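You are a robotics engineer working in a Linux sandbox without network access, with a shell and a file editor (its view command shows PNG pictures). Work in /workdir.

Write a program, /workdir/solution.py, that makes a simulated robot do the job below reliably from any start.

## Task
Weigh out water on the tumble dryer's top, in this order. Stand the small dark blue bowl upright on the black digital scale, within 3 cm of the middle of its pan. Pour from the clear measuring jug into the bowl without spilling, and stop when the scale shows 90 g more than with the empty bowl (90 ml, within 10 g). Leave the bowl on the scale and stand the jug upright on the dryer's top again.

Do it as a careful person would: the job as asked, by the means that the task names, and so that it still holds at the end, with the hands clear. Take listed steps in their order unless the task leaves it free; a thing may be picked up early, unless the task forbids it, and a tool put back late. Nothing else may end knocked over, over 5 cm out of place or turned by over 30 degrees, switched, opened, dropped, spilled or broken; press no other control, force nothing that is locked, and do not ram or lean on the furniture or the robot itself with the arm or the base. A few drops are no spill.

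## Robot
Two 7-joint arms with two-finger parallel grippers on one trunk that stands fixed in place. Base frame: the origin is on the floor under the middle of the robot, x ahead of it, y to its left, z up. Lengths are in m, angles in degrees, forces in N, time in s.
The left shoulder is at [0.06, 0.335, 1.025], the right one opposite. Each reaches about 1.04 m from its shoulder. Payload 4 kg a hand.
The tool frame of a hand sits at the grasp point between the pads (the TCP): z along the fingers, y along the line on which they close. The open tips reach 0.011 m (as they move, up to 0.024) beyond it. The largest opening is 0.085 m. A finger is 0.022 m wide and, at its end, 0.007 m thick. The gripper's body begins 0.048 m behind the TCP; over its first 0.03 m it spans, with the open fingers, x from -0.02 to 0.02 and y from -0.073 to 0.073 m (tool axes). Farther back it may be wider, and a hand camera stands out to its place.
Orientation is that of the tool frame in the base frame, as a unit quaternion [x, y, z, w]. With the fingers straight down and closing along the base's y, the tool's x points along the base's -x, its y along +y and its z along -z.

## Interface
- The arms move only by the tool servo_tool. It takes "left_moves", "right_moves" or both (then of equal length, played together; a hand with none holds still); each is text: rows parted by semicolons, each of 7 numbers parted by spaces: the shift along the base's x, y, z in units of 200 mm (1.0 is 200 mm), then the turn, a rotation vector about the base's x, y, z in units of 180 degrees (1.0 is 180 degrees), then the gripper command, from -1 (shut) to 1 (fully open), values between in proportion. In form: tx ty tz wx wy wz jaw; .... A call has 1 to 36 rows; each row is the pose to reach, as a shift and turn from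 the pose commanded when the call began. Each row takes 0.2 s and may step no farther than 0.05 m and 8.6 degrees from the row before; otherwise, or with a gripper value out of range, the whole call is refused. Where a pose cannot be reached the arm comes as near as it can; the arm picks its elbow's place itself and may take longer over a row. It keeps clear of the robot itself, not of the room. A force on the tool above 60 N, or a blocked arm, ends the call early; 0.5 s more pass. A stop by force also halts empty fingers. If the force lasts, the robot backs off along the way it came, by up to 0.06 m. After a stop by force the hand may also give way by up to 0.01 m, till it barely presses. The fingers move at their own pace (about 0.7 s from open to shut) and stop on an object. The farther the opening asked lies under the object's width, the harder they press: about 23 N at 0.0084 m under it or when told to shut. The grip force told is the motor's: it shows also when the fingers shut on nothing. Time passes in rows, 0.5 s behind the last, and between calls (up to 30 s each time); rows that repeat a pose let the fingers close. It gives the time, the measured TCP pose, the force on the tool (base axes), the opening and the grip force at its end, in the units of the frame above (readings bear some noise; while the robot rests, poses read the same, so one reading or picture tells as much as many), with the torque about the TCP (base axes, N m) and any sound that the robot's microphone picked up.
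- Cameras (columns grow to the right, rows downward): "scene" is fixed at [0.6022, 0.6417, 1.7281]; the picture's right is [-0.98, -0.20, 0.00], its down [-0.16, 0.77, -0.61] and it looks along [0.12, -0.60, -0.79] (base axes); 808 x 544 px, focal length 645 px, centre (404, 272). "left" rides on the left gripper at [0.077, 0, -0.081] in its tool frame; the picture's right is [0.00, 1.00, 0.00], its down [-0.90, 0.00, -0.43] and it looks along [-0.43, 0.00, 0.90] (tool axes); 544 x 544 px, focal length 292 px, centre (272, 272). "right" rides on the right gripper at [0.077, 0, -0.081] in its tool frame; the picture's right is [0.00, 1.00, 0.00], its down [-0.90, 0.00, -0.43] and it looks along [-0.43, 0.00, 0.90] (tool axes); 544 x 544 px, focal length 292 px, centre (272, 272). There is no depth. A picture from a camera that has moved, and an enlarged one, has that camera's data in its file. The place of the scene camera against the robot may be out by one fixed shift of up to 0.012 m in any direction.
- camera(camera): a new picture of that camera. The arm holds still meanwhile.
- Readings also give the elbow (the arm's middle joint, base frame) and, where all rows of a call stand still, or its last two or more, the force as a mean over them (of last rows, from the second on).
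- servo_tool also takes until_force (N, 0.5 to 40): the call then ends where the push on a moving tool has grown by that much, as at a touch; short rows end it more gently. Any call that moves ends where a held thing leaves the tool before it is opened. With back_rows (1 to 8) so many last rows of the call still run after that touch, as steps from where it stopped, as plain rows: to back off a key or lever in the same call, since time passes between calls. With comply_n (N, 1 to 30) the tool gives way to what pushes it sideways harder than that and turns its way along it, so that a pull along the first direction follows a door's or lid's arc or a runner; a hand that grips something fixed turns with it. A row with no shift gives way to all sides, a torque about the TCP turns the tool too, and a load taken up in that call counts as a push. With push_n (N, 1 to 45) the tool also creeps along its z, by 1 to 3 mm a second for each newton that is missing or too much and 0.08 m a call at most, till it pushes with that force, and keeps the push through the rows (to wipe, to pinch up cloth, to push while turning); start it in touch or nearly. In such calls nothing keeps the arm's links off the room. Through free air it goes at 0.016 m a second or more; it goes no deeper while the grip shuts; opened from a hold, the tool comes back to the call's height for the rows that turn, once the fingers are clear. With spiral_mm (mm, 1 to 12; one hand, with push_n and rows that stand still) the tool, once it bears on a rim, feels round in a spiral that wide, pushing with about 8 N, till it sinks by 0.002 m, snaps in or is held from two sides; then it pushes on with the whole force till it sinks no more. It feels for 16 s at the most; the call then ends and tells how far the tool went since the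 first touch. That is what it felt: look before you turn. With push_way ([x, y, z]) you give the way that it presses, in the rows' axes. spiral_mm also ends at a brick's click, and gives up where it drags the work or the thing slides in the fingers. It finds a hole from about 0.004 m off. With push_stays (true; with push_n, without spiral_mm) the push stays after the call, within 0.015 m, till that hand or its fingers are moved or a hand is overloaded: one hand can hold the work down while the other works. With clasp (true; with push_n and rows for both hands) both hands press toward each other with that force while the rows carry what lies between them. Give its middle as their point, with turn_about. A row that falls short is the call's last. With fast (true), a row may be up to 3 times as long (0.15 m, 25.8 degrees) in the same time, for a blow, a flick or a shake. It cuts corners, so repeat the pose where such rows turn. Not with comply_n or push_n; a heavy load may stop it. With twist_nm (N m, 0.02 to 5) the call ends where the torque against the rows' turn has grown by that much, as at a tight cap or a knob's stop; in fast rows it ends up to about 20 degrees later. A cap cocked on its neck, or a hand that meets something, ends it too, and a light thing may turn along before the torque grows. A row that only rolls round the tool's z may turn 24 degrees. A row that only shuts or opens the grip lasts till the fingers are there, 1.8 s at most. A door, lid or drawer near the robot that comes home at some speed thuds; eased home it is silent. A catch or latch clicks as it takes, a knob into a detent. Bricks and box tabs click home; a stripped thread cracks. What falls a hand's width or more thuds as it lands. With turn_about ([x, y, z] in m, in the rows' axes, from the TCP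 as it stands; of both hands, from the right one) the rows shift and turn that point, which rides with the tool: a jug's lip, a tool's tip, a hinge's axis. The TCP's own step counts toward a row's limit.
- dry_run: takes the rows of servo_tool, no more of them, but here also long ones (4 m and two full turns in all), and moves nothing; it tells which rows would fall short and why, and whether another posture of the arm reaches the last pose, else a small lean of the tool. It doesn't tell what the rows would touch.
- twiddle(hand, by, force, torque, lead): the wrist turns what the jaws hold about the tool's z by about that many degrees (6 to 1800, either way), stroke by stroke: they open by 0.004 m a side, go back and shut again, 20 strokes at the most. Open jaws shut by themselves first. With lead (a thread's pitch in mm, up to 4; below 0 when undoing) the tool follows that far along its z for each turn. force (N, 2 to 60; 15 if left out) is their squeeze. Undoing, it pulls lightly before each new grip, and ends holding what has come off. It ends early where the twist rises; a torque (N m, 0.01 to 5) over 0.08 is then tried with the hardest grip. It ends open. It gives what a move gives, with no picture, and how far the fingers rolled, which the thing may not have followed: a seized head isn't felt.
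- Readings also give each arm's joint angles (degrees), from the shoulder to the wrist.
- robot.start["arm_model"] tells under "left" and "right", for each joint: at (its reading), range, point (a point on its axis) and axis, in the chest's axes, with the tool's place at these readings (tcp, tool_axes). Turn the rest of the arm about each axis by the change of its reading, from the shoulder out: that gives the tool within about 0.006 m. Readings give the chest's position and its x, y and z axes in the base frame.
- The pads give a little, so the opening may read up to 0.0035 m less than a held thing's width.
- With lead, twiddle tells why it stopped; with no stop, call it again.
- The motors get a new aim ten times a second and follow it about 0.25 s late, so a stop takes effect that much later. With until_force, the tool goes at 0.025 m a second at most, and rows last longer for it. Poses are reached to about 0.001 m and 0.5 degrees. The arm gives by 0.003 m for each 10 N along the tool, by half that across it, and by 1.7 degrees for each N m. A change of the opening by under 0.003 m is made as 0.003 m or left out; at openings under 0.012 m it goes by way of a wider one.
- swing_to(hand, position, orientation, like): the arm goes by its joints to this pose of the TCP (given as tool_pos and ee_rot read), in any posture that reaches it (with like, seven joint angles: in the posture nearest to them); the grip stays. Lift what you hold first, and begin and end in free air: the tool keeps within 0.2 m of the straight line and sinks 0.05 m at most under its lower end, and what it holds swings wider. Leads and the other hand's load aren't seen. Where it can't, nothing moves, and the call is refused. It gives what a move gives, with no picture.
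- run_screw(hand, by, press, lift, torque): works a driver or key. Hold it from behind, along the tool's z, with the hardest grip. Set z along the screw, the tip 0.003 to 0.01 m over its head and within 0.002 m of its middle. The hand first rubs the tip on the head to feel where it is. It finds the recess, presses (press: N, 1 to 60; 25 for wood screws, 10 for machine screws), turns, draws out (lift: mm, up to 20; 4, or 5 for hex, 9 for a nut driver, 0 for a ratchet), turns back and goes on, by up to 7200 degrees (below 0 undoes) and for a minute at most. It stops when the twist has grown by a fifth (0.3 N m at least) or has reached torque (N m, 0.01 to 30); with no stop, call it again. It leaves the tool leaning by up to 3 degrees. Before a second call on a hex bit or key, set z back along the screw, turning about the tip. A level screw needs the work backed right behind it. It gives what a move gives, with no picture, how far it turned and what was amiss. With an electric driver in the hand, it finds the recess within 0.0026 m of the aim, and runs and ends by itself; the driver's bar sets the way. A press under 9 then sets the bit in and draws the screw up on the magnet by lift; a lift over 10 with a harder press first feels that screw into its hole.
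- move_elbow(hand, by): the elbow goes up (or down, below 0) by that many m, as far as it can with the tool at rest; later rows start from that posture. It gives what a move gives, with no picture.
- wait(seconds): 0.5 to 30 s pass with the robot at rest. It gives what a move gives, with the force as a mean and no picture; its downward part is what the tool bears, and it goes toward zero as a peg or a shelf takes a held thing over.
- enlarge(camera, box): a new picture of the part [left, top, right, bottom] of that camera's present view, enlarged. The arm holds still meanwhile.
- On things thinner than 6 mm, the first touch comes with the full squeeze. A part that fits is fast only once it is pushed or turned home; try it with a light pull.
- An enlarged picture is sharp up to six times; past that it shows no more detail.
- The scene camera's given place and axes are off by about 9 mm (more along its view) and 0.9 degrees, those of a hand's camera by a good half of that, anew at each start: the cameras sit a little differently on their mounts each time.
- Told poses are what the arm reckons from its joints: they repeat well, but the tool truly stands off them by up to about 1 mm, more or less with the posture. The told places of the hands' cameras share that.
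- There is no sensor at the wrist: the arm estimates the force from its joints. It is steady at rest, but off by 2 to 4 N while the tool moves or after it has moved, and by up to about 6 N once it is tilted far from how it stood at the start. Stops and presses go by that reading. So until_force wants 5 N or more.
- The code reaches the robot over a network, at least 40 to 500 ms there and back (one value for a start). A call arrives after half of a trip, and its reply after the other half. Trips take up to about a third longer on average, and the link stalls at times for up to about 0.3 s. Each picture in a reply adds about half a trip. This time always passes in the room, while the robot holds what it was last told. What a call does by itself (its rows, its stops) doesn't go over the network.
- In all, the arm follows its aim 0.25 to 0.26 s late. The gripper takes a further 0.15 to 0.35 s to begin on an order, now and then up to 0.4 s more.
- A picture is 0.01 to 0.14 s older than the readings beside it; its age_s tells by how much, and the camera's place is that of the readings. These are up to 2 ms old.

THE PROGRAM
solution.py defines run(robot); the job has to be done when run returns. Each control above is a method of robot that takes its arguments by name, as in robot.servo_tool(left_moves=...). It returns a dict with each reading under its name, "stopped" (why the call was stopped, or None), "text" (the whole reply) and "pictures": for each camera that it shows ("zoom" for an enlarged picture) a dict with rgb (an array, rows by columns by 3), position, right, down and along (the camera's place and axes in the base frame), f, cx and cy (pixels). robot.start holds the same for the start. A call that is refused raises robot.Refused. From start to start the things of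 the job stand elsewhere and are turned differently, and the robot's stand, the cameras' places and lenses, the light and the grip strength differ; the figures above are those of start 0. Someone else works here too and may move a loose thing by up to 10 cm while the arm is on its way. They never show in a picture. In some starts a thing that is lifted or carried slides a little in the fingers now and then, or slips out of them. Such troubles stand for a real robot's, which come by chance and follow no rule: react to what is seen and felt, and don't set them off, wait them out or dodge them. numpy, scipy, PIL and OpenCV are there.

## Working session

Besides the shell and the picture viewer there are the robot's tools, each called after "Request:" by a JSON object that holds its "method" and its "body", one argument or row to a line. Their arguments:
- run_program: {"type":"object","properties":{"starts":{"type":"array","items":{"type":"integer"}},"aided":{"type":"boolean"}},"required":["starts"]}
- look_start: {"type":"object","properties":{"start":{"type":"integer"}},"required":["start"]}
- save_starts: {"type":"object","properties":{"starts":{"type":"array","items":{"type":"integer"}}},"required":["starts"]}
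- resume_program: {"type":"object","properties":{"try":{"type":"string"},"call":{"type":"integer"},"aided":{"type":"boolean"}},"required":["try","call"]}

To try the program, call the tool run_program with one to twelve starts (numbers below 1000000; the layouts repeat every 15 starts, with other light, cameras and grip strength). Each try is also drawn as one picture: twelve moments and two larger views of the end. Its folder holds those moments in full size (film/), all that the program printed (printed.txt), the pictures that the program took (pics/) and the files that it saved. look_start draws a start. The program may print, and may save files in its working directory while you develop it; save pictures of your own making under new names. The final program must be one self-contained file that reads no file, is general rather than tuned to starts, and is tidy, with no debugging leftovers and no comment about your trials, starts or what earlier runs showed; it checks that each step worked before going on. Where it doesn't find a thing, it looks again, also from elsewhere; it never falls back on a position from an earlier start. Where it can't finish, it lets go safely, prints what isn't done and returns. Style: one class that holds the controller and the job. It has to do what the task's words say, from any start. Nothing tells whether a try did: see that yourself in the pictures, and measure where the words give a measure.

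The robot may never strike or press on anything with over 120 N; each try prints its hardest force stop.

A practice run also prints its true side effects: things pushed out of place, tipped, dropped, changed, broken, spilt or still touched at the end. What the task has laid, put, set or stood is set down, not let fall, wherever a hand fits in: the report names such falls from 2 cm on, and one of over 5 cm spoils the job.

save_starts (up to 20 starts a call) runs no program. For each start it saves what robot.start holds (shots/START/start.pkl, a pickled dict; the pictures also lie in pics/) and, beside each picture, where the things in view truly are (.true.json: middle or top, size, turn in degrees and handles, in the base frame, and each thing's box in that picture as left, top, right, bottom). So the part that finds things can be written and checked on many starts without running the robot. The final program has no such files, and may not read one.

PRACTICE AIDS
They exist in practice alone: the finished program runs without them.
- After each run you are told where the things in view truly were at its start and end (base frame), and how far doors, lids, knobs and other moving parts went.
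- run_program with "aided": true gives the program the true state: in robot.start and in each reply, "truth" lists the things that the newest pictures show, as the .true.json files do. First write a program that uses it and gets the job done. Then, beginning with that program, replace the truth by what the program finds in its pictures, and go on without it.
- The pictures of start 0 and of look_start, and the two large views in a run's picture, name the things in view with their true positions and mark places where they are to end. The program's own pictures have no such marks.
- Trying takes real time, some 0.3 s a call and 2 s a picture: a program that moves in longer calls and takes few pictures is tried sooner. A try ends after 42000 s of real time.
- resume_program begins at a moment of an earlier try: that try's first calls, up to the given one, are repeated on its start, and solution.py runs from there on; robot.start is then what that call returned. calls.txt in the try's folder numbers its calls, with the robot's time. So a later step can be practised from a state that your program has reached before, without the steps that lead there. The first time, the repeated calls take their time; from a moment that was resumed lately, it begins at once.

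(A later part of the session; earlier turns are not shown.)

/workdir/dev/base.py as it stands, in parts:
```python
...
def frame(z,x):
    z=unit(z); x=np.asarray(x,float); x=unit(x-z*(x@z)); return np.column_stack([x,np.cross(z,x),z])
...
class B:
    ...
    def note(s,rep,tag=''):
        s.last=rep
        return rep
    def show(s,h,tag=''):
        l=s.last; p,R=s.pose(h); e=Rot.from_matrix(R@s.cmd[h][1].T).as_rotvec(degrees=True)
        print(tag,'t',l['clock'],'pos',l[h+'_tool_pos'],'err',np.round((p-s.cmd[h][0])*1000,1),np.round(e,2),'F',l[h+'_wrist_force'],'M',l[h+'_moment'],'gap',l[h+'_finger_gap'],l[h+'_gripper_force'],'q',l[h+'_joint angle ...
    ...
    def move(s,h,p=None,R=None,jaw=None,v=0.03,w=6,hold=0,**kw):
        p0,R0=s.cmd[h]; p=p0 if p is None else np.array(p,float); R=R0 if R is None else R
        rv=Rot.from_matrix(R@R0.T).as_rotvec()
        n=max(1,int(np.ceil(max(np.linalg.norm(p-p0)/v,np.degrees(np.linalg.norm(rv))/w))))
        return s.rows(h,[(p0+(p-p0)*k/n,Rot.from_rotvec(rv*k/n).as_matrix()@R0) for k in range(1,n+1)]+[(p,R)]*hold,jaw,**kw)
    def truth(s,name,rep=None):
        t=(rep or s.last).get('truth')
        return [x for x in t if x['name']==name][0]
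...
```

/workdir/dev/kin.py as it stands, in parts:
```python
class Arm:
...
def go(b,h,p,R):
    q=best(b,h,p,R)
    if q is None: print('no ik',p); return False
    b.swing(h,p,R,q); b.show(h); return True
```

Request:
{"method": "run_program", "body": {
  "starts": [5],
  "aided": true
}}

```text
start 5: the program ran to its end; ended at 48 s after 21 calls; force stops 0; side effects: none; picture: runs/003_start5/film.png
truly, at the start (base frame, m): lather bowl middle [0.595, 0.187, 0.871], turned 29.0 degrees; powder scale pan top [0.718, -0.03, 0.868], turned -90.0 degrees; water jug middle [0.654, -0.209, 0.922], turned -176.0 degrees; tumble dryer top top [0.832, -0.05, 0.85], turned -90.0 degrees; tumble dryer water tank middle [0.615, 0.138, 0.768], slid to 0.0 (shut 0.0, open 0.2); powder scale tare button middle [0.614, -0.085, 0.869], slid to -0.0 (shut 0.0, open 0.002); tumble dryer program dial middle [0.533, -0.045, 0.776], turned to 0.0 degrees (shut 0.0, open 315.0); powder scale middle [0.7, -0.03, 0.859], turned -90.0 degrees
truly, at the end (base frame, m): lather bowl middle [0.595, 0.187, 0.871], turned 29.0 degrees; powder scale pan top [0.718, -0.03, 0.868], turned -90.0 degrees; water jug middle [0.654, -0.209, 0.922], turned -176.0 degrees; tumble dryer top top [0.832, -0.05, 0.85], turned -90.0 degrees; vinegar bowl middle [0.69, -0.51, 0.876], turned -90.0 degrees; tumble dryer water tank middle [0.615, 0.138, 0.768], slid to 0.0 (shut 0.0, open 0.2); washing machine soap drawer middle [0.634, -0.494, 0.77], slid to 0.0 (shut 0.0, open 0.2); kettle switch middle [0.853, -0.227, 0.888], turned to 0.0 degrees (shut 0.0, open 14.0); tumble dryer start button middle [0.541, -0.305, 0.76], slid to -0.0 (shut 0.0, open 0.002);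 powder scale tare button middle [0.614, -0.085, 0.869], slid to -0.0 (shut 0.0, open 0.002); tumble dryer power button middle [0.541, -0.2, 0.76], slid to -0.0 (shut 0.0, open 0.002); kettle lid middle [0.951, -0.175, 1.065], turned to -0.0 degrees (shut 0.0, open 82.0); detergent cup middle [0.73, -0.7, 0.88], turned -90.0 degrees; kettle middle [0.95, -0.203, 0.964], turned -90.0 degrees; powder scale middle [0.7, -0.03, 0.859], turned -90.0 degrees; tumble dryer program dial middle [0.533, -0.045, 0.776], turned to 0.0 degrees (shut 0.0, open 315.0)
truly, parts that move: tumble dryer water tank slides from 0 (shut) to 200 (open) mm: 0 at the start, 0 to 0 on the way, 0 at the end; powder scale tare button slides from 0 (shut) to 2 (open) mm: -0 at the start, -0 to -0 on the way, -0 at the end; tumble dryer program dial turns from 0 (shut) to 315 (open) degrees: 0 at the start, 0 to 0 on the way, 0 at the end; kettle switch turns from 0 (shut) to 14 (open) degrees: 0 at the start, 0 to 0 on the way, 0 at the end; kettle lid turns from 0 (shut) to 82 (open) degrees: -0 at the start, -0 to -0 on the way, -0 at the end; tumble dryer power button slides from 0 (shut) to 2 (open) mm: -0 at the start, -0 to -0 on the way, -0 at the end; tumble dryer start button slides from 0 (shut) to 2 (open) mm: -0 at the start, -0 to -0 on the way, -0 at the end; washing machine soap drawer slides from 0 (shut) to 200 (open) mm: 0 at the start, 0 to 0 on the way, 0 at the end
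F [0.6, -0.5, -0.5] M [0.12, 0.04, 0.11] gap 0.0853 0.1 q [15.2, 12.0, -2.7, 84.9, 11.6, 54.0, -22.3] stop None
 t 15.0 pos [0.5115, -0.2092, 1.0834] err [ 0.1 -0.2 -0.2] [ 0.26 -0.26  0.01] F [1.7, -1.5, -0.4] M [0.2, 0.15, 0.28] gap 0.0853 0.1 q [24.1, -2.6, -7.7, 131.5, 95.0, 26.2, -114.1] stop None
 t 22.3 pos [0.6157, -0.3787, 1.0425] err [ 0.2 -0.4 -0.6] [0.01 0.23 0.09] F [3.5, -0.8, -2.2] M [0.31, 0.33, 0.53] gap 0.0853 0.1 q [-36.8, 50.0, -5.1, 69.6, 120.1, -96.2, -56.4] stop None
refused it found no way there; nothing moved
 t 33.0 pos [0.5602, 0.187, 1.015] err [-0.2  0.   0.3] [-0.2  -0.01 -0.16] F [0.1, -0.4, 1.3] M [0.04, 0.08, -0.05] gap 0.0853 0.0 q [5.0, 16.6, -20.6, 100.0, 23.1, 42.8, -37.5] stop None
 t 35.9 pos [0.6644, -0.0299, 1.0581] err [ 0.2  0.1 -0.7] [-0.11  0.14 -0.03] F [-0.8, 0.7, 0.9] M [-0.02, -0.03, -0.16] gap 0.0853 0.1 q [30.3, 39.5, -18.9, 57.5, 36.4, 64.2, -53.0] stop None
refused it found no way there; nothing moved
 t 47.2 pos [0.5383, 0.3431, 0.9425] err [-0.   0.2  0. ] [-0.06  0.25 -0.14] F [0.3, -2.7, 2.4] M [0.29, 0.11, -0.07] gap 0.0853 0.1 q [-49.8, 56.0, -17.2, 99.0, -61.3, 79.3, 149.8] stop None
dict_keys(['stopped', 'text', '2.27 times; it has an f, cx and cy of its own', 'truth', 'pictures'])
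clock: 48.4
left_tool_pos: [0.5384, 0.343, 0.9425]
left_ee_rot: [0.622, -0.435, 0.532, 0.375]
left_wrist_force: [0.2, -2.7, 2.3]
left_moment: [0.24, 0.1, -0.05]
left_finger_gap: 0.0853
left_gripper_force: 0.0
left_joint angles: [-49.8, 56.0, -17.2, 99.0, -61.3, 79.3, 149.8]
left_elbow: [0.28, 0.5991, 1.2619]
right_tool_pos: [0.6154, -0.3783, 1.0934]
right_ee_rot: [0.636, 0.508, 0.453, -0.364]
right_wrist_force: [2.3, 0.1, -2.8]
right_moment: [0.24, 0.14, 0.41]
right_finger_gap: 0.0853
right_gripper_force: 0.0
right_joint angles: [-36.7, 46.6, -5.0, 66.2, 119.0, -99.3, -62.3]
right_elbow: [0.301, -0.517, 1.3152]
right joints allow a turn about the tool's z of: [110.0, -270.0]
chest position: [0.0, 0.0001, 1.0248]
chest axes: [[1.0, 0.0, 0.0], [0.0, 1.0, 0.0], [0.0, 0.0, 1.0]]
dict_keys(['stopped', 'text', 'clock', 'left_tool_pos', 'left_ee_rot', 'left_wrist_force', 'left_moment', 'left_finger_gap', 'left_gripper_force', 'left_joint angles', 'left_elbow', 'right_tool_pos', 'right_ee_rot', 'right_wrist_force', 'right_moment', 'right_finger_gap', 'right_gripper_force', 'right_joint angles', 'right_elbow', "right joints allow a turn about the tool's z of", 'chest position', 'chest axes', 'truth', 'pictures']) dict_keys([])
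```

```bash
cd /workdir; ls runs/003_start5/pics/*.png; cat > dev/mont.py <<'EOF'
import sys,cv2,numpy as np
def mont(ims,out,cols=3,H=None):
    if H: ims=[cv2.resize(i,(int(i.shape[1]*H/i.shape[0]),H),interpolation=cv2.INTER_AREA) for i in ims]
    h=max(i.shape[0] for i in ims); w=max(i.shape[1] for i in ims); rows=(len(ims)+cols-1)//cols
    M=np.zeros((rows*h,cols*w,3),np.uint8)
    for k,i in enumerate(ims): M[k//cols*h:k//cols*h+i.shape[0],k%cols*w:k%cols*w+i.shape[1]]=i
    cv2.imwrite(out,M)
if __name__=='__main__':
    cols=int(sys.argv[2]); H=int(sys.argv[3]) or None; ims=[]
    for f in sys.argv[4:]:
        i=cv2.imread(f); cv2.putText(i,f.split('/')[-1][:-4],(4,16),0,0.55,(0,0,255),2); ims.append(i)
    mont(ims,sys.argv[1],cols,H)
EOF
python3 dev/mont.py /tmp/a.png 3 0 runs/003_start5/pics/*zoom.png; python3 dev/mont.py /tmp/b.png 3 0 $(ls runs/003_start5/pics/*{left,right}.png | grep -v 000)
```

```text
runs/003_start5/pics/000_left.png
runs/003_start5/pics/000_right.png
runs/003_start5/pics/000_scene.png
runs/003_start5/pics/003_right.png
runs/003_start5/pics/004_zoom.png
runs/003_start5/pics/007_right.png
runs/003_start5/pics/008_zoom.png
runs/003_start5/pics/011_right.png
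runs/003_start5/pics/012_zoom.png
runs/003_start5/pics/016_left.png
runs/003_start5/pics/017_zoom.png
runs/003_start5/pics/019_left.png
runs/003_start5/pics/020_zoom.png
runs/003_start5/pics/024_left.png
runs/003_start5/pics/025_zoom.png
```

View /tmp/a.png

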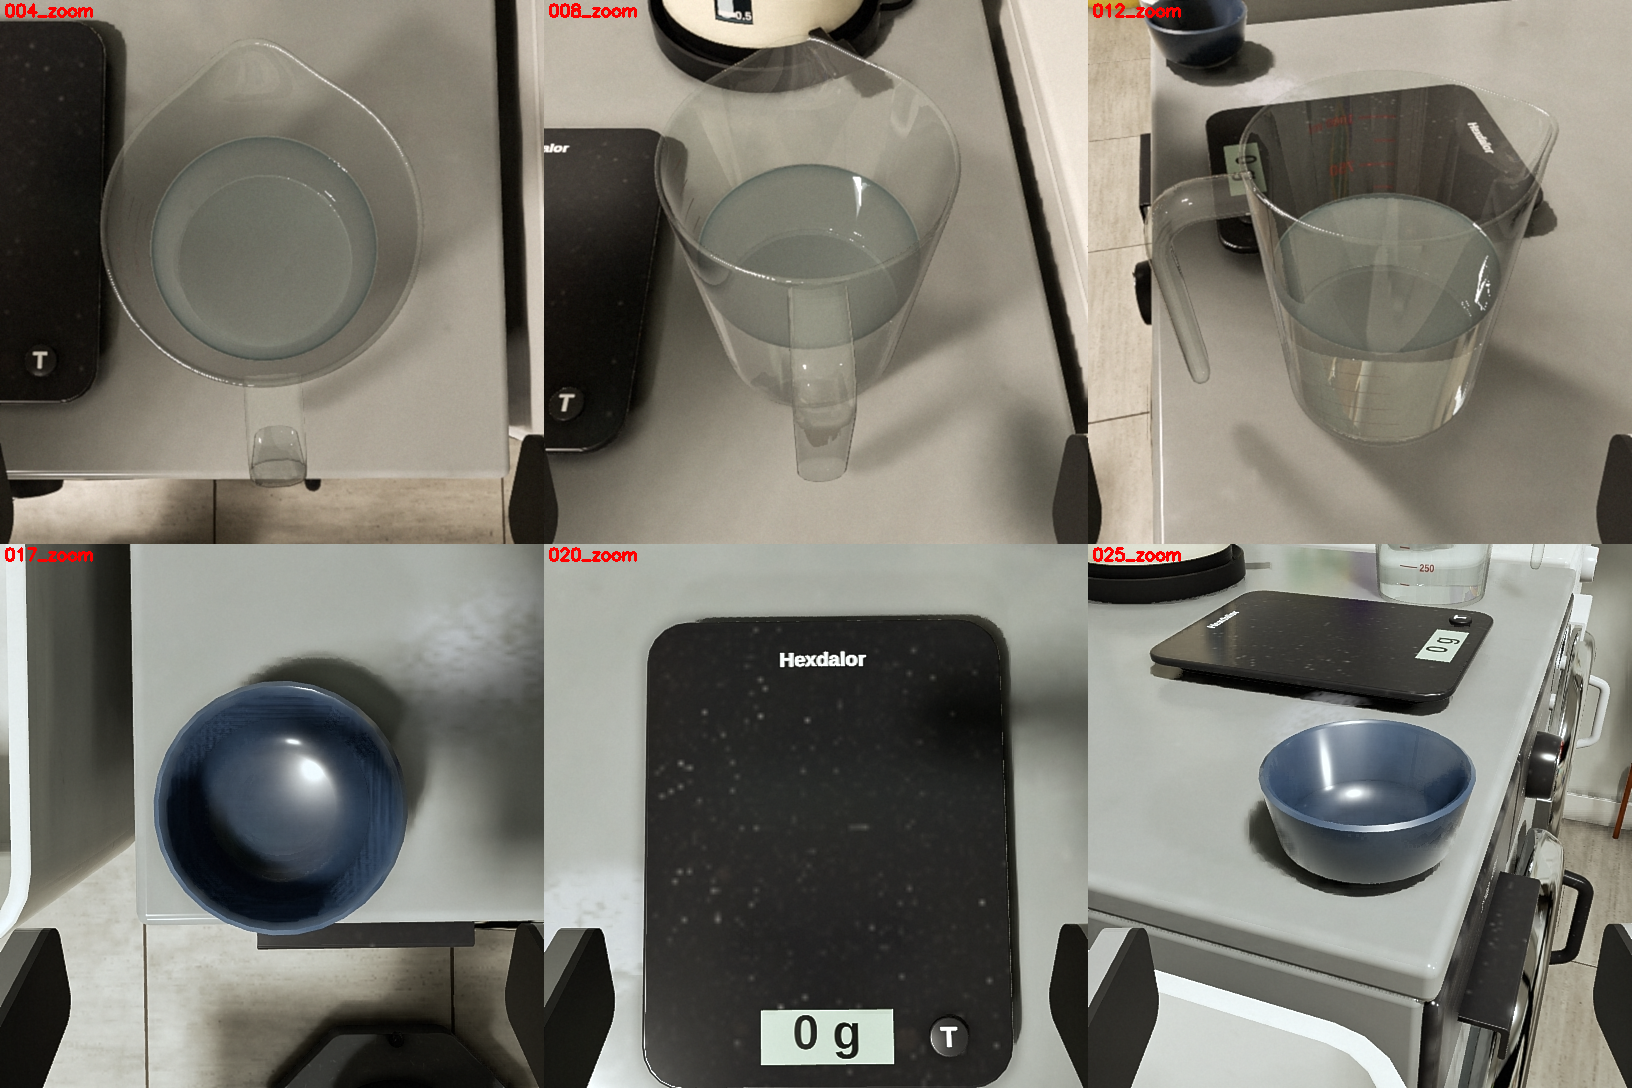

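View /tmp/b.png

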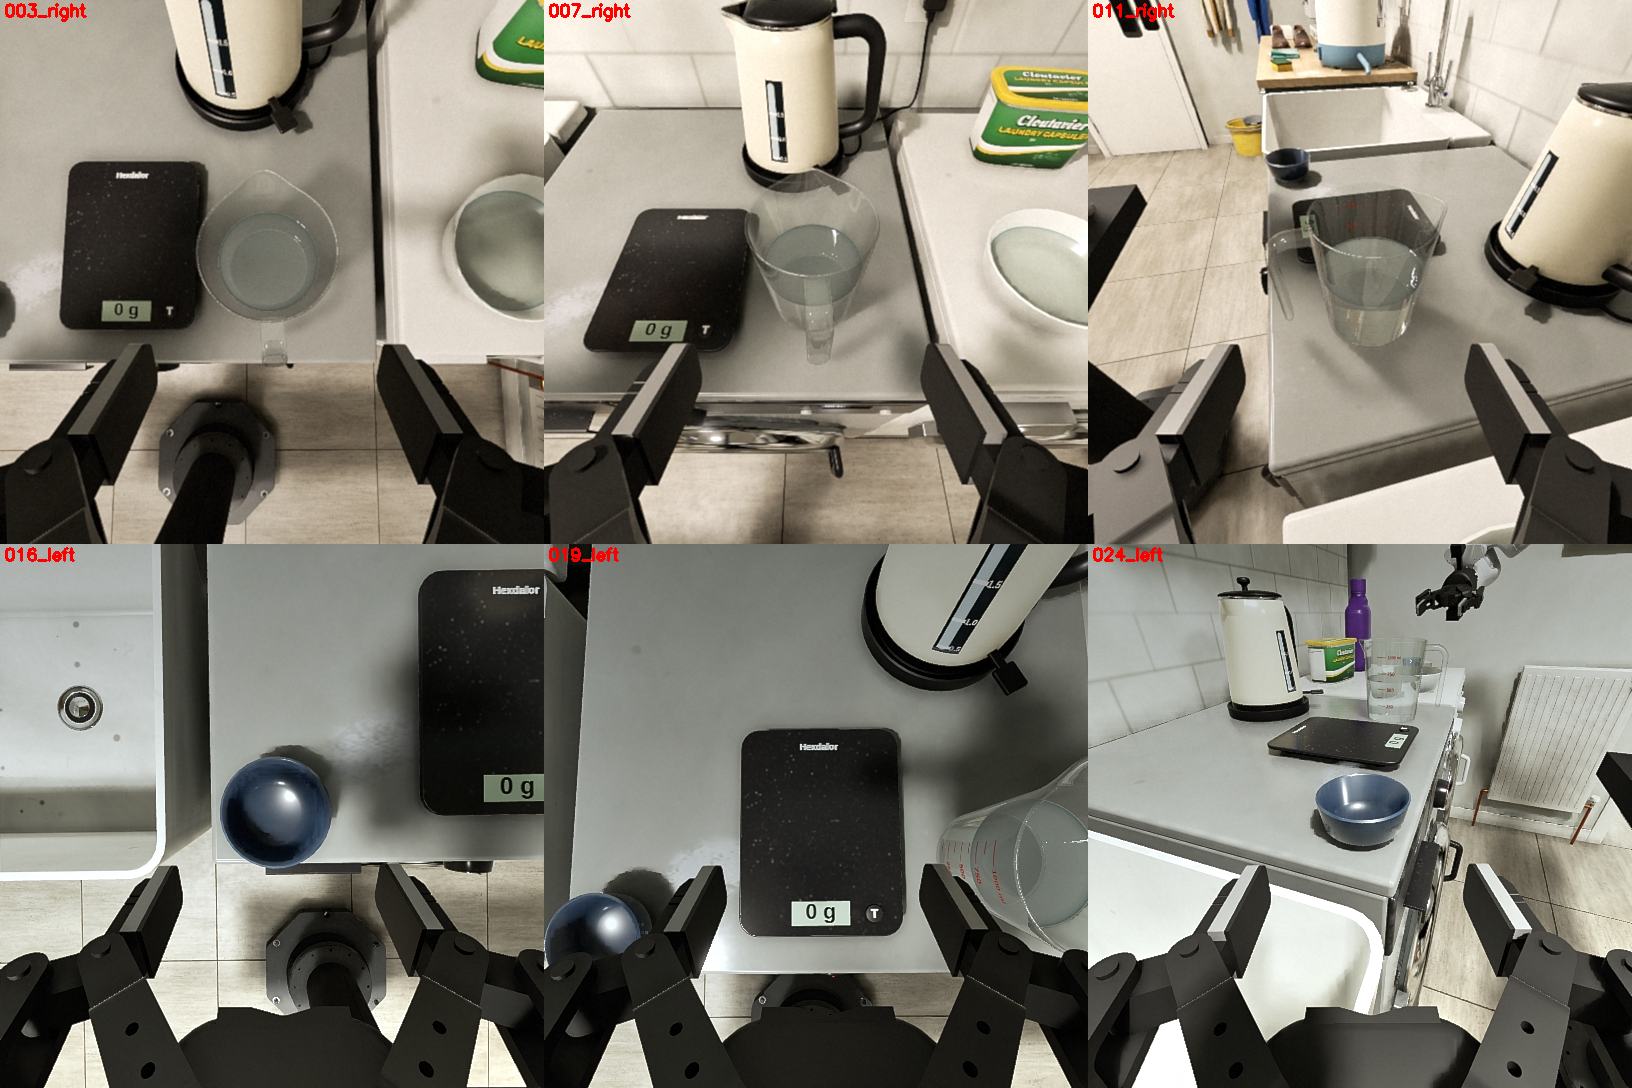

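```bash
cd /workdir/dev && cat > util.py <<'EOF'
import json,glob,os,cv2,numpy as np
from mont import mont
np.set_printoptions(precision=4,suppress=True,linewidth=200)
def load(path):
    path=path[:-4] if path.endswith('.png') else path
    d=json.load(open(path+'.json')); d={k:(np.array(v) if isinstance(v,list) else v) for k,v in d.items()}
    d['rgb']=cv2.imread(path+'.png')[:,:,::-1].copy(); return d
def project(pic,P):
    d=np.asarray(P,float)-pic['position']; z=d@np.asarray(pic['along'])
    return np.stack([pic['cx']+pic['f']*(d@np.asarray(pic['right']))/z,pic['cy']+pic['f']*(d@np.asarray(pic['down']))/z],-1)
def rect(pic,o,ex,ey,xr,yr,s=4000,grid=0.01):
    xs=np.arange(xr[0],xr[1],1/s); ys=np.arange(yr[1],yr[0],-1/s); X,Y=np.meshgrid(xs,ys)
    uv=project(pic,np.asarray(o)+X[...,None]*np.asarray(ex)+Y[...,None]*np.asarray(ey)).astype(np.float32)
    im=cv2.remap(pic['rgb'],uv[...,0],uv[...,1],cv2.INTER_CUBIC)[:,:,::-1].copy()
    if grid:
        for x in np.arange(np.ceil(xr[0]/grid),xr[1]/grid):
            for y in np.arange(np.ceil(yr[0]/grid),yr[1]/grid):
                cv2.circle(im,(int(round((x*grid-xr[0])*s)),int(round((yr[1]-y*grid)*s))),1,(0,0,255) if x%5 or y%5 else (0,255,255),-1)
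            if x%2==0: cv2.putText(im,'%d'%round(x*grid*1000),(int((x*grid-xr[0])*s)-10,12),0,0.4,(255,0,0),1)
        for y in np.arange(np.ceil(yr[0]/grid),yr[1]/grid): cv2.putText(im,'%d'%round(y*grid*1000),(0,int((yr[1]-y*grid)*s)+4),0,0.4,(255,0,0),1)
    return im
EOF
python3 -c "
from util import *
a=np.radians(-176); h=np.array([np.cos(a),np.sin(a),0]); t=np.array([-h[1],h[0],0]); o=np.array([0.654,-0.209,0.85])-0.0135*h
A=rect(load('../runs/002_start5/pics/001_zoom'),o,h,[0,0,1],(-.09,.12),(-.03,.18))
B=rect(load('../runs/003_start5/pics/004_zoom'),o+[0,0,.145],h,t,(-.09,.12),(-.1,.11))
mont([A,B],'/tmp/a.png',2)
"
```

```text
(no output)
```

View /tmp/a.png

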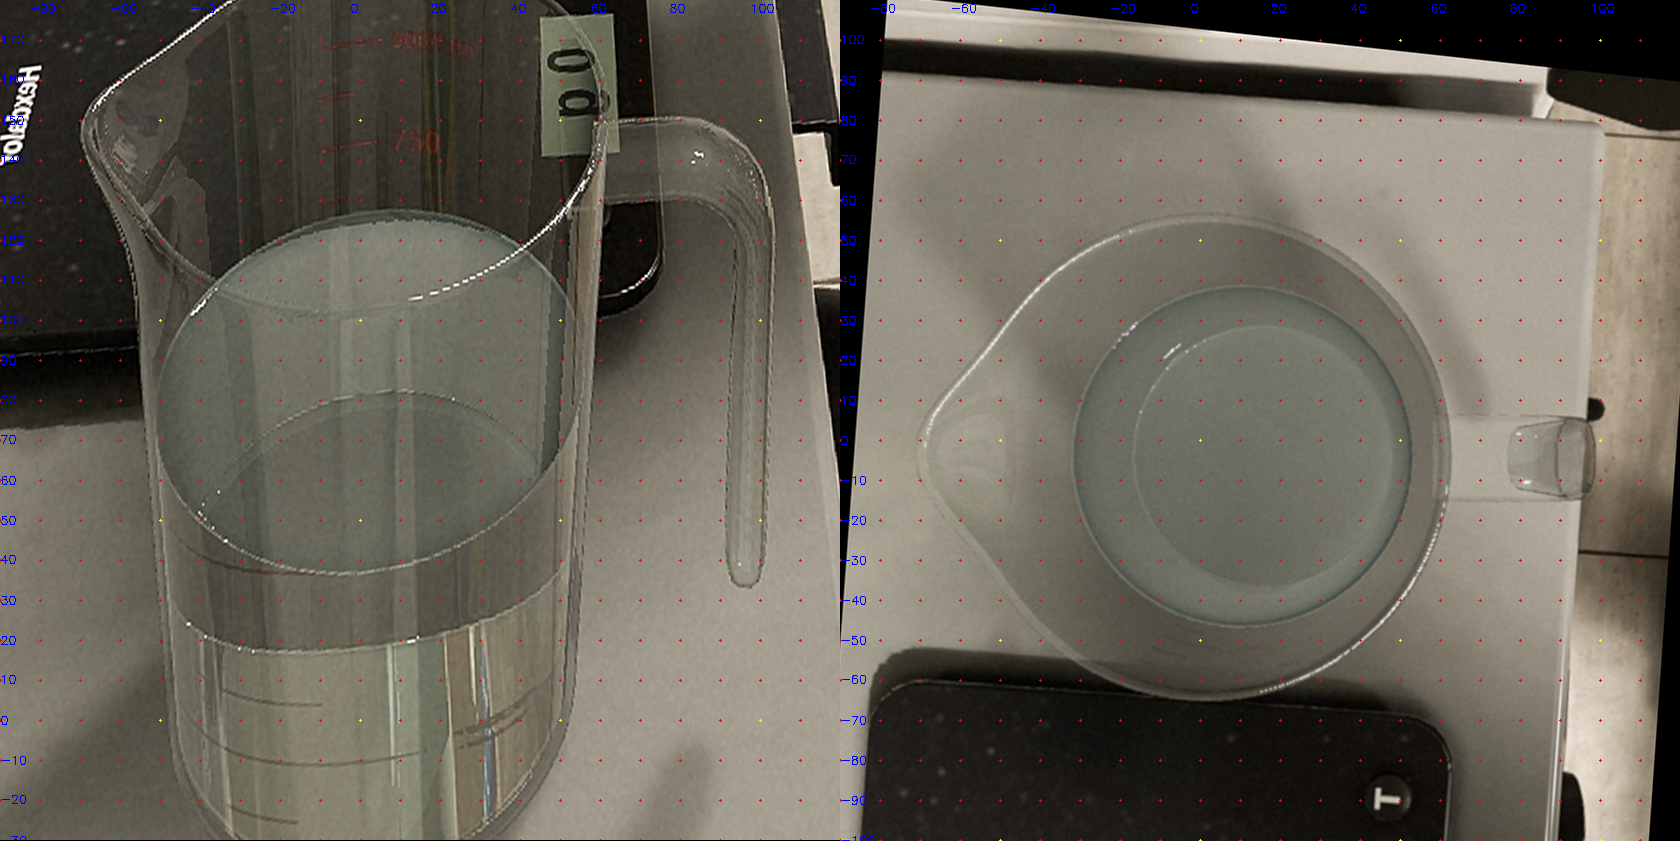

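```bash
cd /workdir/dev && cat > e2.py <<'EOF'
UP=np.array([0,0,1.])
def jug(b,robot):
    r=robot.camera(camera='scene'); t=b.truth('water jug',r)
    a=np.radians(t['yaw']); h=np.array([np.cos(a),np.sin(a),0]); o=np.array(t['centre'])-0.0135*h; o[2]=0.85
    return o,h,t
def run(robot):
    b=B(robot); b.arms={h:Arm(robot.start,h) for h in('left','right')}
    H='right'
    for name,pitch,r,z in (('G2',80,0.093,0.115),('G3',45,0.090,0.124),('G1',15,0.095,0.085),('G6',0,0.089,0.127)):
        o,h,t=jug(b,robot); print('==',name,t)
        zt=-h*np.cos(np.radians(pitch))-UP*np.sin(np.radians(pitch))
        R=frame(zt,UP-h*0.5); p=o+h*r+UP*z
        pre=p-zt*0.07
        if name=='G2':
            if not go(b,H,pre+UP*0.03,R): continue
        b.move(H,pre,R,jaw=0.3); b.show(H,'pre')
        b.move(H,p,R,v=0.015); b.show(H,'at')
        b.move(H,jaw=-1,hold=5); b.show(H,'shut'); print(jug(b,robot)[2])
        b.move(H,p+UP*0.02,v=0.004,hold=3); b.show(H,'lift'); print(jug(b,robot)[2])
        b.move(H,p+UP*0.05,v=0.006,hold=3); b.show(H,'lift'); print(jug(b,robot)[2])
        robot.enlarge(camera='scene',box=[330,300,560,530])
        b.note(robot.wait(seconds=10)); b.show(H,'wait'); print(jug(b,robot)[2])
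        robot.camera(camera=H)
        b.move(H,p,v=0.006,hold=2); b.show(H,'down')
        b.move(H,jaw=0.3,hold=4); b.move(H,pre,v=0.02)
EOF
cat base.py kin.py e2.py > ../solution.py
```

```text
(no output)
```

Request:
{"method": "run_program", "body": {
  "starts": [6],
  "aided": true
}}

```text
start 6: the program ran to its end; ended at 140 s after 65 calls; force stops 0; side effects: water jug tipped; spilled 578 ml or g; water jug is still touched; something was spilt; picture: runs/004_start6/film.png
truly, at the start (base frame, m): lather bowl middle [0.845, 0.205, 0.871], turned -120.0 degrees; powder scale pan top [0.818, 0.02, 0.868], turned -90.0 degrees; water jug middle [0.805, -0.2, 0.922], turned -150.0 degrees; tumble dryer top top [0.932, 0.0, 0.85], turned -90.0 degrees
truly, at the end (base frame, m): lather bowl middle [0.845, 0.205, 0.871], turned -120.0 degrees; powder scale pan top [0.818, 0.02, 0.868], turned -90.0 degrees; water jug middle [0.726, -0.216, 0.923], turned 170.0 degrees; tumble dryer top top [0.932, 0.0, 0.85], turned -90.0 degrees; tumble dryer start button middle [0.641, -0.255, 0.76], slid to -0.0 (shut 0.0, open 0.002); vinegar bowl middle [0.79, -0.46, 0.876], turned -90.0 degrees; tumble dryer power button middle [0.641, -0.15, 0.76], slid to -0.0 (shut 0.0, open 0.002); powder scale tare button middle [0.714, -0.035, 0.869], slid to -0.0 (shut 0.0, open 0.002); kettle switch middle [0.953, -0.178, 0.888], turned to 0.0 degrees (shut 0.0, open 14.0); powder scale middle [0.8, 0.02, 0.859], turned -90.0 degrees; tumble dryer program dial middle [0.633, 0.005, 0.776], turned to 0.0 degrees (shut 0.0, open 315.0); kettle middle [1.05, -0.154, 0.964], turned -90.0 degrees; kettle lid middle [1.051, -0.126, 1.065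], turned to -0.0 degrees (shut 0.0, open 82.0); kettle base middle [1.05, -0.122, 0.861], turned -90.0 degrees
truly, parts that move: powder scale tare button slides from 0 (shut) to 2 (open) mm: -0 at the start, -0 to -0 on the way, -0 at the end; kettle switch turns from 0 (shut) to 14 (open) degrees: 0 at the start, 0 to 0 on the way, 0 at the end; tumble dryer start button slides from 0 (shut) to 2 (open) mm: -0 at the start, -0 to -0 on the way, -0 at the end; tumble dryer power button slides from 0 (shut) to 2 (open) mm: -0 at the start, -0 to -0 on the way, -0 at the end; kettle lid turns from 0 (shut) to 82 (open) degrees: -0 at the start, -0 to -0 on the way, -0 at the end; washing machine soap drawer slides from 0 (shut) to 200 (open) mm: 0 at the start, 0 to 0 on the way, 0 at the end; tumble dryer program dial turns from 0 (shut) to 315 (open) degrees: 0 at the start, 0 to 0 on the way, 0 at the end; washing machine program dial turns from 0 (shut) to 315 (open) degrees: 0 at the start, 0 to 0 on the way, 0 at the end
own t 103.2 pos [0.7334, -0.2411, 0.937] err [-0.6 -0.8  2. ] [ 0.55 -1.3   0.05] F [-3.2, -1.7, 0.2] M [0.26, -0.65, -0.13] gap 0.0216 37.0 q [-47.4, 76.1, -69.3, 112.3, 6.7, -33.0, 66.6] stop None
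== G6 {'name': 'water jug', 'centre': [0.805, -0.204, 0.922], 'size': [0.173, 0.12, 0.145], 'yaw': -152.0, 'tilt': 0, 'foot_top_z': [0.85, 0.995], 'handles': [[0.733, -0.241, 0.93]]}
pre t 109.4 pos [0.6763, -0.2729, 0.9774] err [-0.2 -0.6  0.4] [ 0.   -0.   -0.01] F [-1.3, 0.4, -2.2] M [0.21, -0.31, -0.17] gap 0.0552 0.1 q [-58.8, 88.5, -75.4, 122.6, 23.9, -38.3, 68.4] stop None
at t 111.2 pos [0.739, -0.2392, 0.977] err [0.7 0.2 0. ] [-0.   -0.    0.15] F [-1.6, -0.2, -2.1] M [0.26, -0.46, -0.18] gap 0.0552 0.2 q [-49.8, 88.4, -76.4, 112.1, 22.1, -36.7, 67.4] stop None
shut t 113.8 pos [0.7382, -0.2395, 0.9767] err [-0.1 -0.1 -0.3] [ 0.   -0.   -0.01] F [-1.8, -0.2, -2.0] M [0.25, -0.53, -0.06] gap 0.0221 37.0 q [-49.8, 88.4, -76.3, 112.2, 22.1, -36.7, 67.4] stop None
{'name': 'water jug', 'centre': [0.805, -0.204, 0.922], 'size': [0.173, 0.12, 0.145], 'yaw': -152.0, 'tilt': 0, 'foot_top_z': [0.85, 0.995], 'handles': [[0.734, -0.242, 0.93]]}
lift t 117.0 pos [0.7385, -0.2391, 0.9967] err [ 0.2  0.3 -0.3] [0.08 0.35 0.15] F [-1.6, 0.8, -7.3] M [-0.04, -0.13, -0.43] gap 0.0221 36.7 q [-49.8, 85.1, -77.0, 112.6, 19.4, -36.6, 66.4] stop None
{'name': 'water jug', 'centre': [0.794, -0.21, 0.933], 'size': [0.173, 0.12, 0.145], 'yaw': -152.0, 'tilt': 11, 'foot_top_z': [0.845, 1.021], 'handles': [[0.726, -0.246, 0.955]]}
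lift t 119.9 pos [0.7385, -0.2392, 1.0263] err [ 0.2  0.2 -0.7] [ 0.12  0.2  -0.01] F [-0.7, 0.2, -9.4] M [0.02, -0.14, -0.11] gap 0.0221 36.7 q [-49.9, 80.7, -78.2, 112.7, 16.3, -35.9, 64.9] stop None
{'name': 'water jug', 'centre': [0.766, -0.225, 0.952], 'size': [0.173, 0.12, 0.145], 'yaw': -152.0, 'tilt': 35, 'foot_top_z': [0.843, 1.061], 'handles': [[0.711, -0.254, 1.004]]}
wait t 131.8 pos [0.7385, -0.2392, 1.0263] err [ 0.2  0.2 -0.7] [0.12 0.2  0.15] F [-0.8, 0.1, -9.6] M [0.03, -0.18, -0.09] gap 0.0221 36.2 q [-49.9, 80.7, -78.2, 112.7, 16.3, -35.9, 64.9] stop None
{'name': 'water jug', 'centre': [0.766, -0.225, 0.952], 'size': [0.173, 0.12, 0.145], 'yaw': -152.0, 'tilt': 35, 'foot_top_z': [0.843, 1.061], 'handles': [[0.711, -0.254, 1.004]]}
down t 135.8 pos [0.7345, -0.2404, 1.0172] err [-3.8 -1.  40.2] [ 1.59 -4.36  0.17] F [-9.9, -0.4, 47.7] M [0.75, -0.68, -0.23] gap 0.0221 36.8 q [-50.4, 88.3, -79.2, 112.7, 24.9, -37.2, 66.5] stop None
```

```bash
cd /workdir; sed -e "s/'name': 'water jug', //; s/'size': \[0.173, 0.12, 0.145\], //; s/ q \[.*\] stop/ stop/" runs/004_start6/printed.txt; python3 dev/mont.py /tmp/a.png 2 0 runs/004_start6/pics/*zoom.png
```

```text
== G2 {'centre': [0.805, -0.2, 0.922], 'yaw': -150.0, 'tilt': 0, 'foot_top_z': [0.85, 0.995], 'handles': [[0.736, -0.24, 0.93]]}
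 t 7.5 pos [0.7257, -0.246, 1.0632] err [ 0.1 -0.2 -0.7] [-0.    0.27 -0.21] F [-0.1, 0.0, -0.1] M [-0.05, 0.0, -0.01] gap 0.0852 0.1 stop None
pre t 9.2 pos [0.7257, -0.2458, 1.0337] err [ 0.1  0.  -0.2] [-0.    0.27 -0.21] F [0.1, -0.1, 0.1] M [0.05, 0.08, 0.03] gap 0.0552 0.0 stop None
at t 11.1 pos [0.7363, -0.2403, 0.9646] err [ 0.1 -0.6 -0.4] [-0.    0.27 -0.21] F [-0.4, -0.6, -0.8] M [0.06, -0.16, -0.03] gap 0.0552 0.1 stop None
shut t 13.7 pos [0.7362, -0.2394, 0.9649] err [ 0.   0.3 -0.1] [-0.12  0.23 -0.11] F [0.5, -1.4, -1.2] M [0.23, 0.05, -0.06] gap 0.0221 37.1 stop None
{'centre': [0.805, -0.2, 0.923], 'yaw': -150.0, 'tilt': 0, 'foot_top_z': [0.85, 0.995], 'handles': [[0.736, -0.24, 0.93]]}
lift t 16.8 pos [0.7359, -0.2399, 0.9839] err [-0.3 -0.2 -1.1] [-0.04  0.37 -0.1 ] F [1.0, -0.9, -6.1] M [-0.01, 0.13, 0.02] gap 0.0221 36.4 stop None
{'centre': [0.802, -0.202, 0.93], 'yaw': -150.0, 'tilt': 8, 'foot_top_z': [0.846, 1.014], 'handles': [[0.734, -0.241, 0.948]]}
lift t 19.8 pos [0.7359, -0.2399, 1.0152] err [-0.3 -0.2  0.2] [ 0.06  0.05 -0.22] F [0.1, 0.0, -6.3] M [-0.1, 0.1, -0.05] gap 0.0221 37.2 stop None
{'centre': [0.792, -0.208, 0.942], 'yaw': -150.0, 'tilt': 24, 'foot_top_z': [0.84, 1.043], 'handles': [[0.731, -0.243, 0.981]]}
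wait t 31.6 pos [0.736, -0.2398, 1.0153] err [-0.2 -0.1  0.3] [ 0.09 -0.06 -0.22] F [0.3, -0.2, -6.0] M [0.0, 0.08, -0.05] gap 0.0221 36.9 stop None
{'centre': [0.792, -0.208, 0.942], 'yaw': -150.0, 'tilt': 24, 'foot_top_z': [0.84, 1.043], 'handles': [[0.731, -0.243, 0.981]]}
down t 35.6 pos [0.7356, -0.2402, 0.9662] err [-0.6 -0.5  1.2] [ 0.25 -0.27 -0.08] F [-1.1, -1.6, -1.7] M [0.12, -0.02, 0.15] gap 0.0221 37.3 stop None
== G3 {'centre': [0.805, -0.201, 0.922], 'yaw': -151.0, 'tilt': 0, 'foot_top_z': [0.85, 0.995], 'handles': [[0.735, -0.24, 0.93]]}
pre t 42.1 pos [0.6948, -0.2619, 1.0238] err [-0.   0.2  0.3] [-0.1  -0.16 -0.24] F [-1.2, 0.0, -0.8] M [-0.05, -0.23, -0.12] gap 0.0556 0.1 stop None
at t 43.9 pos [0.7378, -0.2378, 0.9741] err [-0.3  0.3  0.1] [-0.08 -0.05 -0.34] F [-0.2, -0.1, -1.1] M [0.13, -0.18, 0.08] gap 0.0556 0.1 stop None
shut t 46.5 pos [0.7378, -0.2379, 0.9744] err [-0.3  0.2  0.4] [-0.08 -0.05 -0.34] F [-0.7, 0.6, -0.4] M [-0.12, -0.06, -0.01] gap 0.0216 36.9 stop None
{'centre': [0.805, -0.201, 0.923], 'yaw': -151.0, 'tilt': 0, 'foot_top_z': [0.85, 0.995], 'handles': [[0.734, -0.24, 0.93]]}
lift t 49.7 pos [0.7385, -0.2381, 0.9939] err [ 0.4 -0.  -0.1] [-0.08  0.21 -0.19] F [-0.4, -0.7, -6.4] M [0.0, -0.11, 0.06] gap 0.0216 36.8 stop None
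{'centre': [0.799, -0.205, 0.931], 'yaw': -151.0, 'tilt': 8, 'foot_top_z': [0.846, 1.016], 'handles': [[0.73, -0.243, 0.95]]}
lift t 52.8 pos [0.738, -0.2386, 1.0234] err [-0.1 -0.5 -0.6] [ 0.08 -0.01 -0.15] F [-1.0, -0.7, -8.5] M [0.04, -0.04, -0.07] gap 0.0216 37.1 stop None
{'centre': [0.78, -0.216, 0.943], 'yaw': -151.0, 'tilt': 26, 'foot_top_z': [0.839, 1.046], 'handles': [[0.72, -0.249, 0.985]]}
wait t 64.7 pos [0.738, -0.2386, 1.0234] err [-0.1 -0.5 -0.6] [-0.02 -0.04 -0.19] F [-0.7, -0.8, -8.5] M [0.05, -0.06, -0.05] gap 0.0216 36.7 stop None
{'centre': [0.78, -0.216, 0.943], 'yaw': -151.0, 'tilt': 26, 'foot_top_z': [0.839, 1.046], 'handles': [[0.72, -0.249, 0.985]]}
down t 68.7 pos [0.7374, -0.2393, 0.9766] err [-0.7 -1.2  2.6] [ 0.72 -0.85 -0.23] F [-1.9, -1.3, 1.1] M [0.16, -0.43, -0.04] gap 0.0216 36.8 stop None
== G1 {'centre': [0.806, -0.202, 0.922], 'yaw': -152.0, 'tilt': 0, 'foot_top_z': [0.85, 0.995], 'handles': [[0.735, -0.24, 0.93]]}
pre t 76.0 pos [0.6741, -0.2718, 0.9533] err [-0.2  0.2  0.2] [-0.12  0.05  0.08] F [-0.7, 0.7, -0.6] M [0.04, -0.19, -0.21] gap 0.0552 0.2 stop None
at t 77.8 pos [0.7339, -0.2403, 0.9349] err [-0.1 -0.  -0.1] [-0.09  0.06  0.24] F [-0.9, -0.1, -1.0] M [0.05, -0.19, -0.09] gap 0.0552 0.0 stop None
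shut t 80.4 pos [0.7339, -0.2404, 0.9348] err [-0.1 -0.1 -0.2] [-0.09  0.06  0.24] F [0.0, 0.4, -0.8] M [-0.01, -0.19, -0.08] gap 0.0216 36.3 stop None
{'centre': [0.806, -0.202, 0.923], 'yaw': -152.0, 'tilt': 0, 'foot_top_z': [0.85, 0.995], 'handles': [[0.735, -0.24, 0.93]]}
lift t 83.6 pos [0.7341, -0.2408, 0.9548] err [ 0.1 -0.5 -0.2] [0.09 0.27 0.12] F [-1.0, 0.0, -6.9] M [-0.06, 0.18, 0.02] gap 0.0216 36.2 stop None
{'centre': [0.804, -0.203, 0.931], 'yaw': -151.0, 'tilt': 8, 'foot_top_z': [0.846, 1.015], 'handles': [[0.735, -0.241, 0.95]]}
lift t 87.1 pos [0.7339, -0.2404, 0.9847] err [-0.1 -0.1 -0.3] [0.02 0.25 0.21] F [-1.0, 0.3, -8.4] M [-0.04, -0.11, -0.18] gap 0.0216 37.1 stop None
{'centre': [0.797, -0.207, 0.941], 'yaw': -152.0, 'tilt': 23, 'foot_top_z': [0.841, 1.042], 'handles': [[0.734, -0.24, 0.98]]}
wait t 99.0 pos [0.7339, -0.2405, 0.9849] err [-0.1 -0.2 -0.1] [0.04 0.09 0.06] F [-0.9, 0.8, -7.4] M [-0.07, -0.06, -0.17] gap 0.0216 36.6 stop None
{'centre': [0.797, -0.207, 0.941], 'yaw': -152.0, 'tilt': 23, 'foot_top_z': [0.84, 1.042], 'handles': [[0.734, -0.24, 0.98]]}
down t 103.2 pos [0.7334, -0.2411, 0.937] err [-0.6 -0.8  2. ] [ 0.55 -1.3   0.05] F [-3.2, -1.7, 0.2] M [0.26, -0.65, -0.13] gap 0.0216 37.0 stop None
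== G6 {'centre': [0.805, -0.204, 0.922], 'yaw': -152.0, 'tilt': 0, 'foot_top_z': [0.85, 0.995], 'handles': [[0.733, -0.241, 0.93]]}
pre t 109.4 pos [0.6763, -0.2729, 0.9774] err [-0.2 -0.6  0.4] [ 0.   -0.   -0.01] F [-1.3, 0.4, -2.2] M [0.21, -0.31, -0.17] gap 0.0552 0.1 stop None
at t 111.2 pos [0.739, -0.2392, 0.977] err [0.7 0.2 0. ] [-0.   -0.    0.15] F [-1.6, -0.2, -2.1] M [0.26, -0.46, -0.18] gap 0.0552 0.2 stop None
shut t 113.8 pos [0.7382, -0.2395, 0.9767] err [-0.1 -0.1 -0.3] [ 0.   -0.   -0.01] F [-1.8, -0.2, -2.0] M [0.25, -0.53, -0.06] gap 0.0221 37.0 stop None
{'centre': [0.805, -0.204, 0.922], 'yaw': -152.0, 'tilt': 0, 'foot_top_z': [0.85, 0.995], 'handles': [[0.734, -0.242, 0.93]]}
lift t 117.0 pos [0.7385, -0.2391, 0.9967] err [ 0.2  0.3 -0.3] [0.08 0.35 0.15] F [-1.6, 0.8, -7.3] M [-0.04, -0.13, -0.43] gap 0.0221 36.7 stop None
{'centre': [0.794, -0.21, 0.933], 'yaw': -152.0, 'tilt': 11, 'foot_top_z': [0.845, 1.021], 'handles': [[0.726, -0.246, 0.955]]}
lift t 119.9 pos [0.7385, -0.2392, 1.0263] err [ 0.2  0.2 -0.7] [ 0.12  0.2  -0.01] F [-0.7, 0.2, -9.4] M [0.02, -0.14, -0.11] gap 0.0221 36.7 stop None
{'centre': [0.766, -0.225, 0.952], 'yaw': -152.0, 'tilt': 35, 'foot_top_z': [0.843, 1.061], 'handles': [[0.711, -0.254, 1.004]]}
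wait t 131.8 pos [0.7385, -0.2392, 1.0263] err [ 0.2  0.2 -0.7] [0.12 0.2  0.15] F [-0.8, 0.1, -9.6] M [0.03, -0.18, -0.09] gap 0.0221 36.2 stop None
{'centre': [0.766, -0.225, 0.952], 'yaw': -152.0, 'tilt': 35, 'foot_top_z': [0.843, 1.061], 'handles': [[0.711, -0.254, 1.004]]}
down t 135.8 pos [0.7345, -0.2404, 1.0172] err [-3.8 -1.  40.2] [ 1.59 -4.36  0.17] F [-9.9, -0.4, 47.7] M [0.75, -0.68, -0.23] gap 0.0221 36.8 stop None
```

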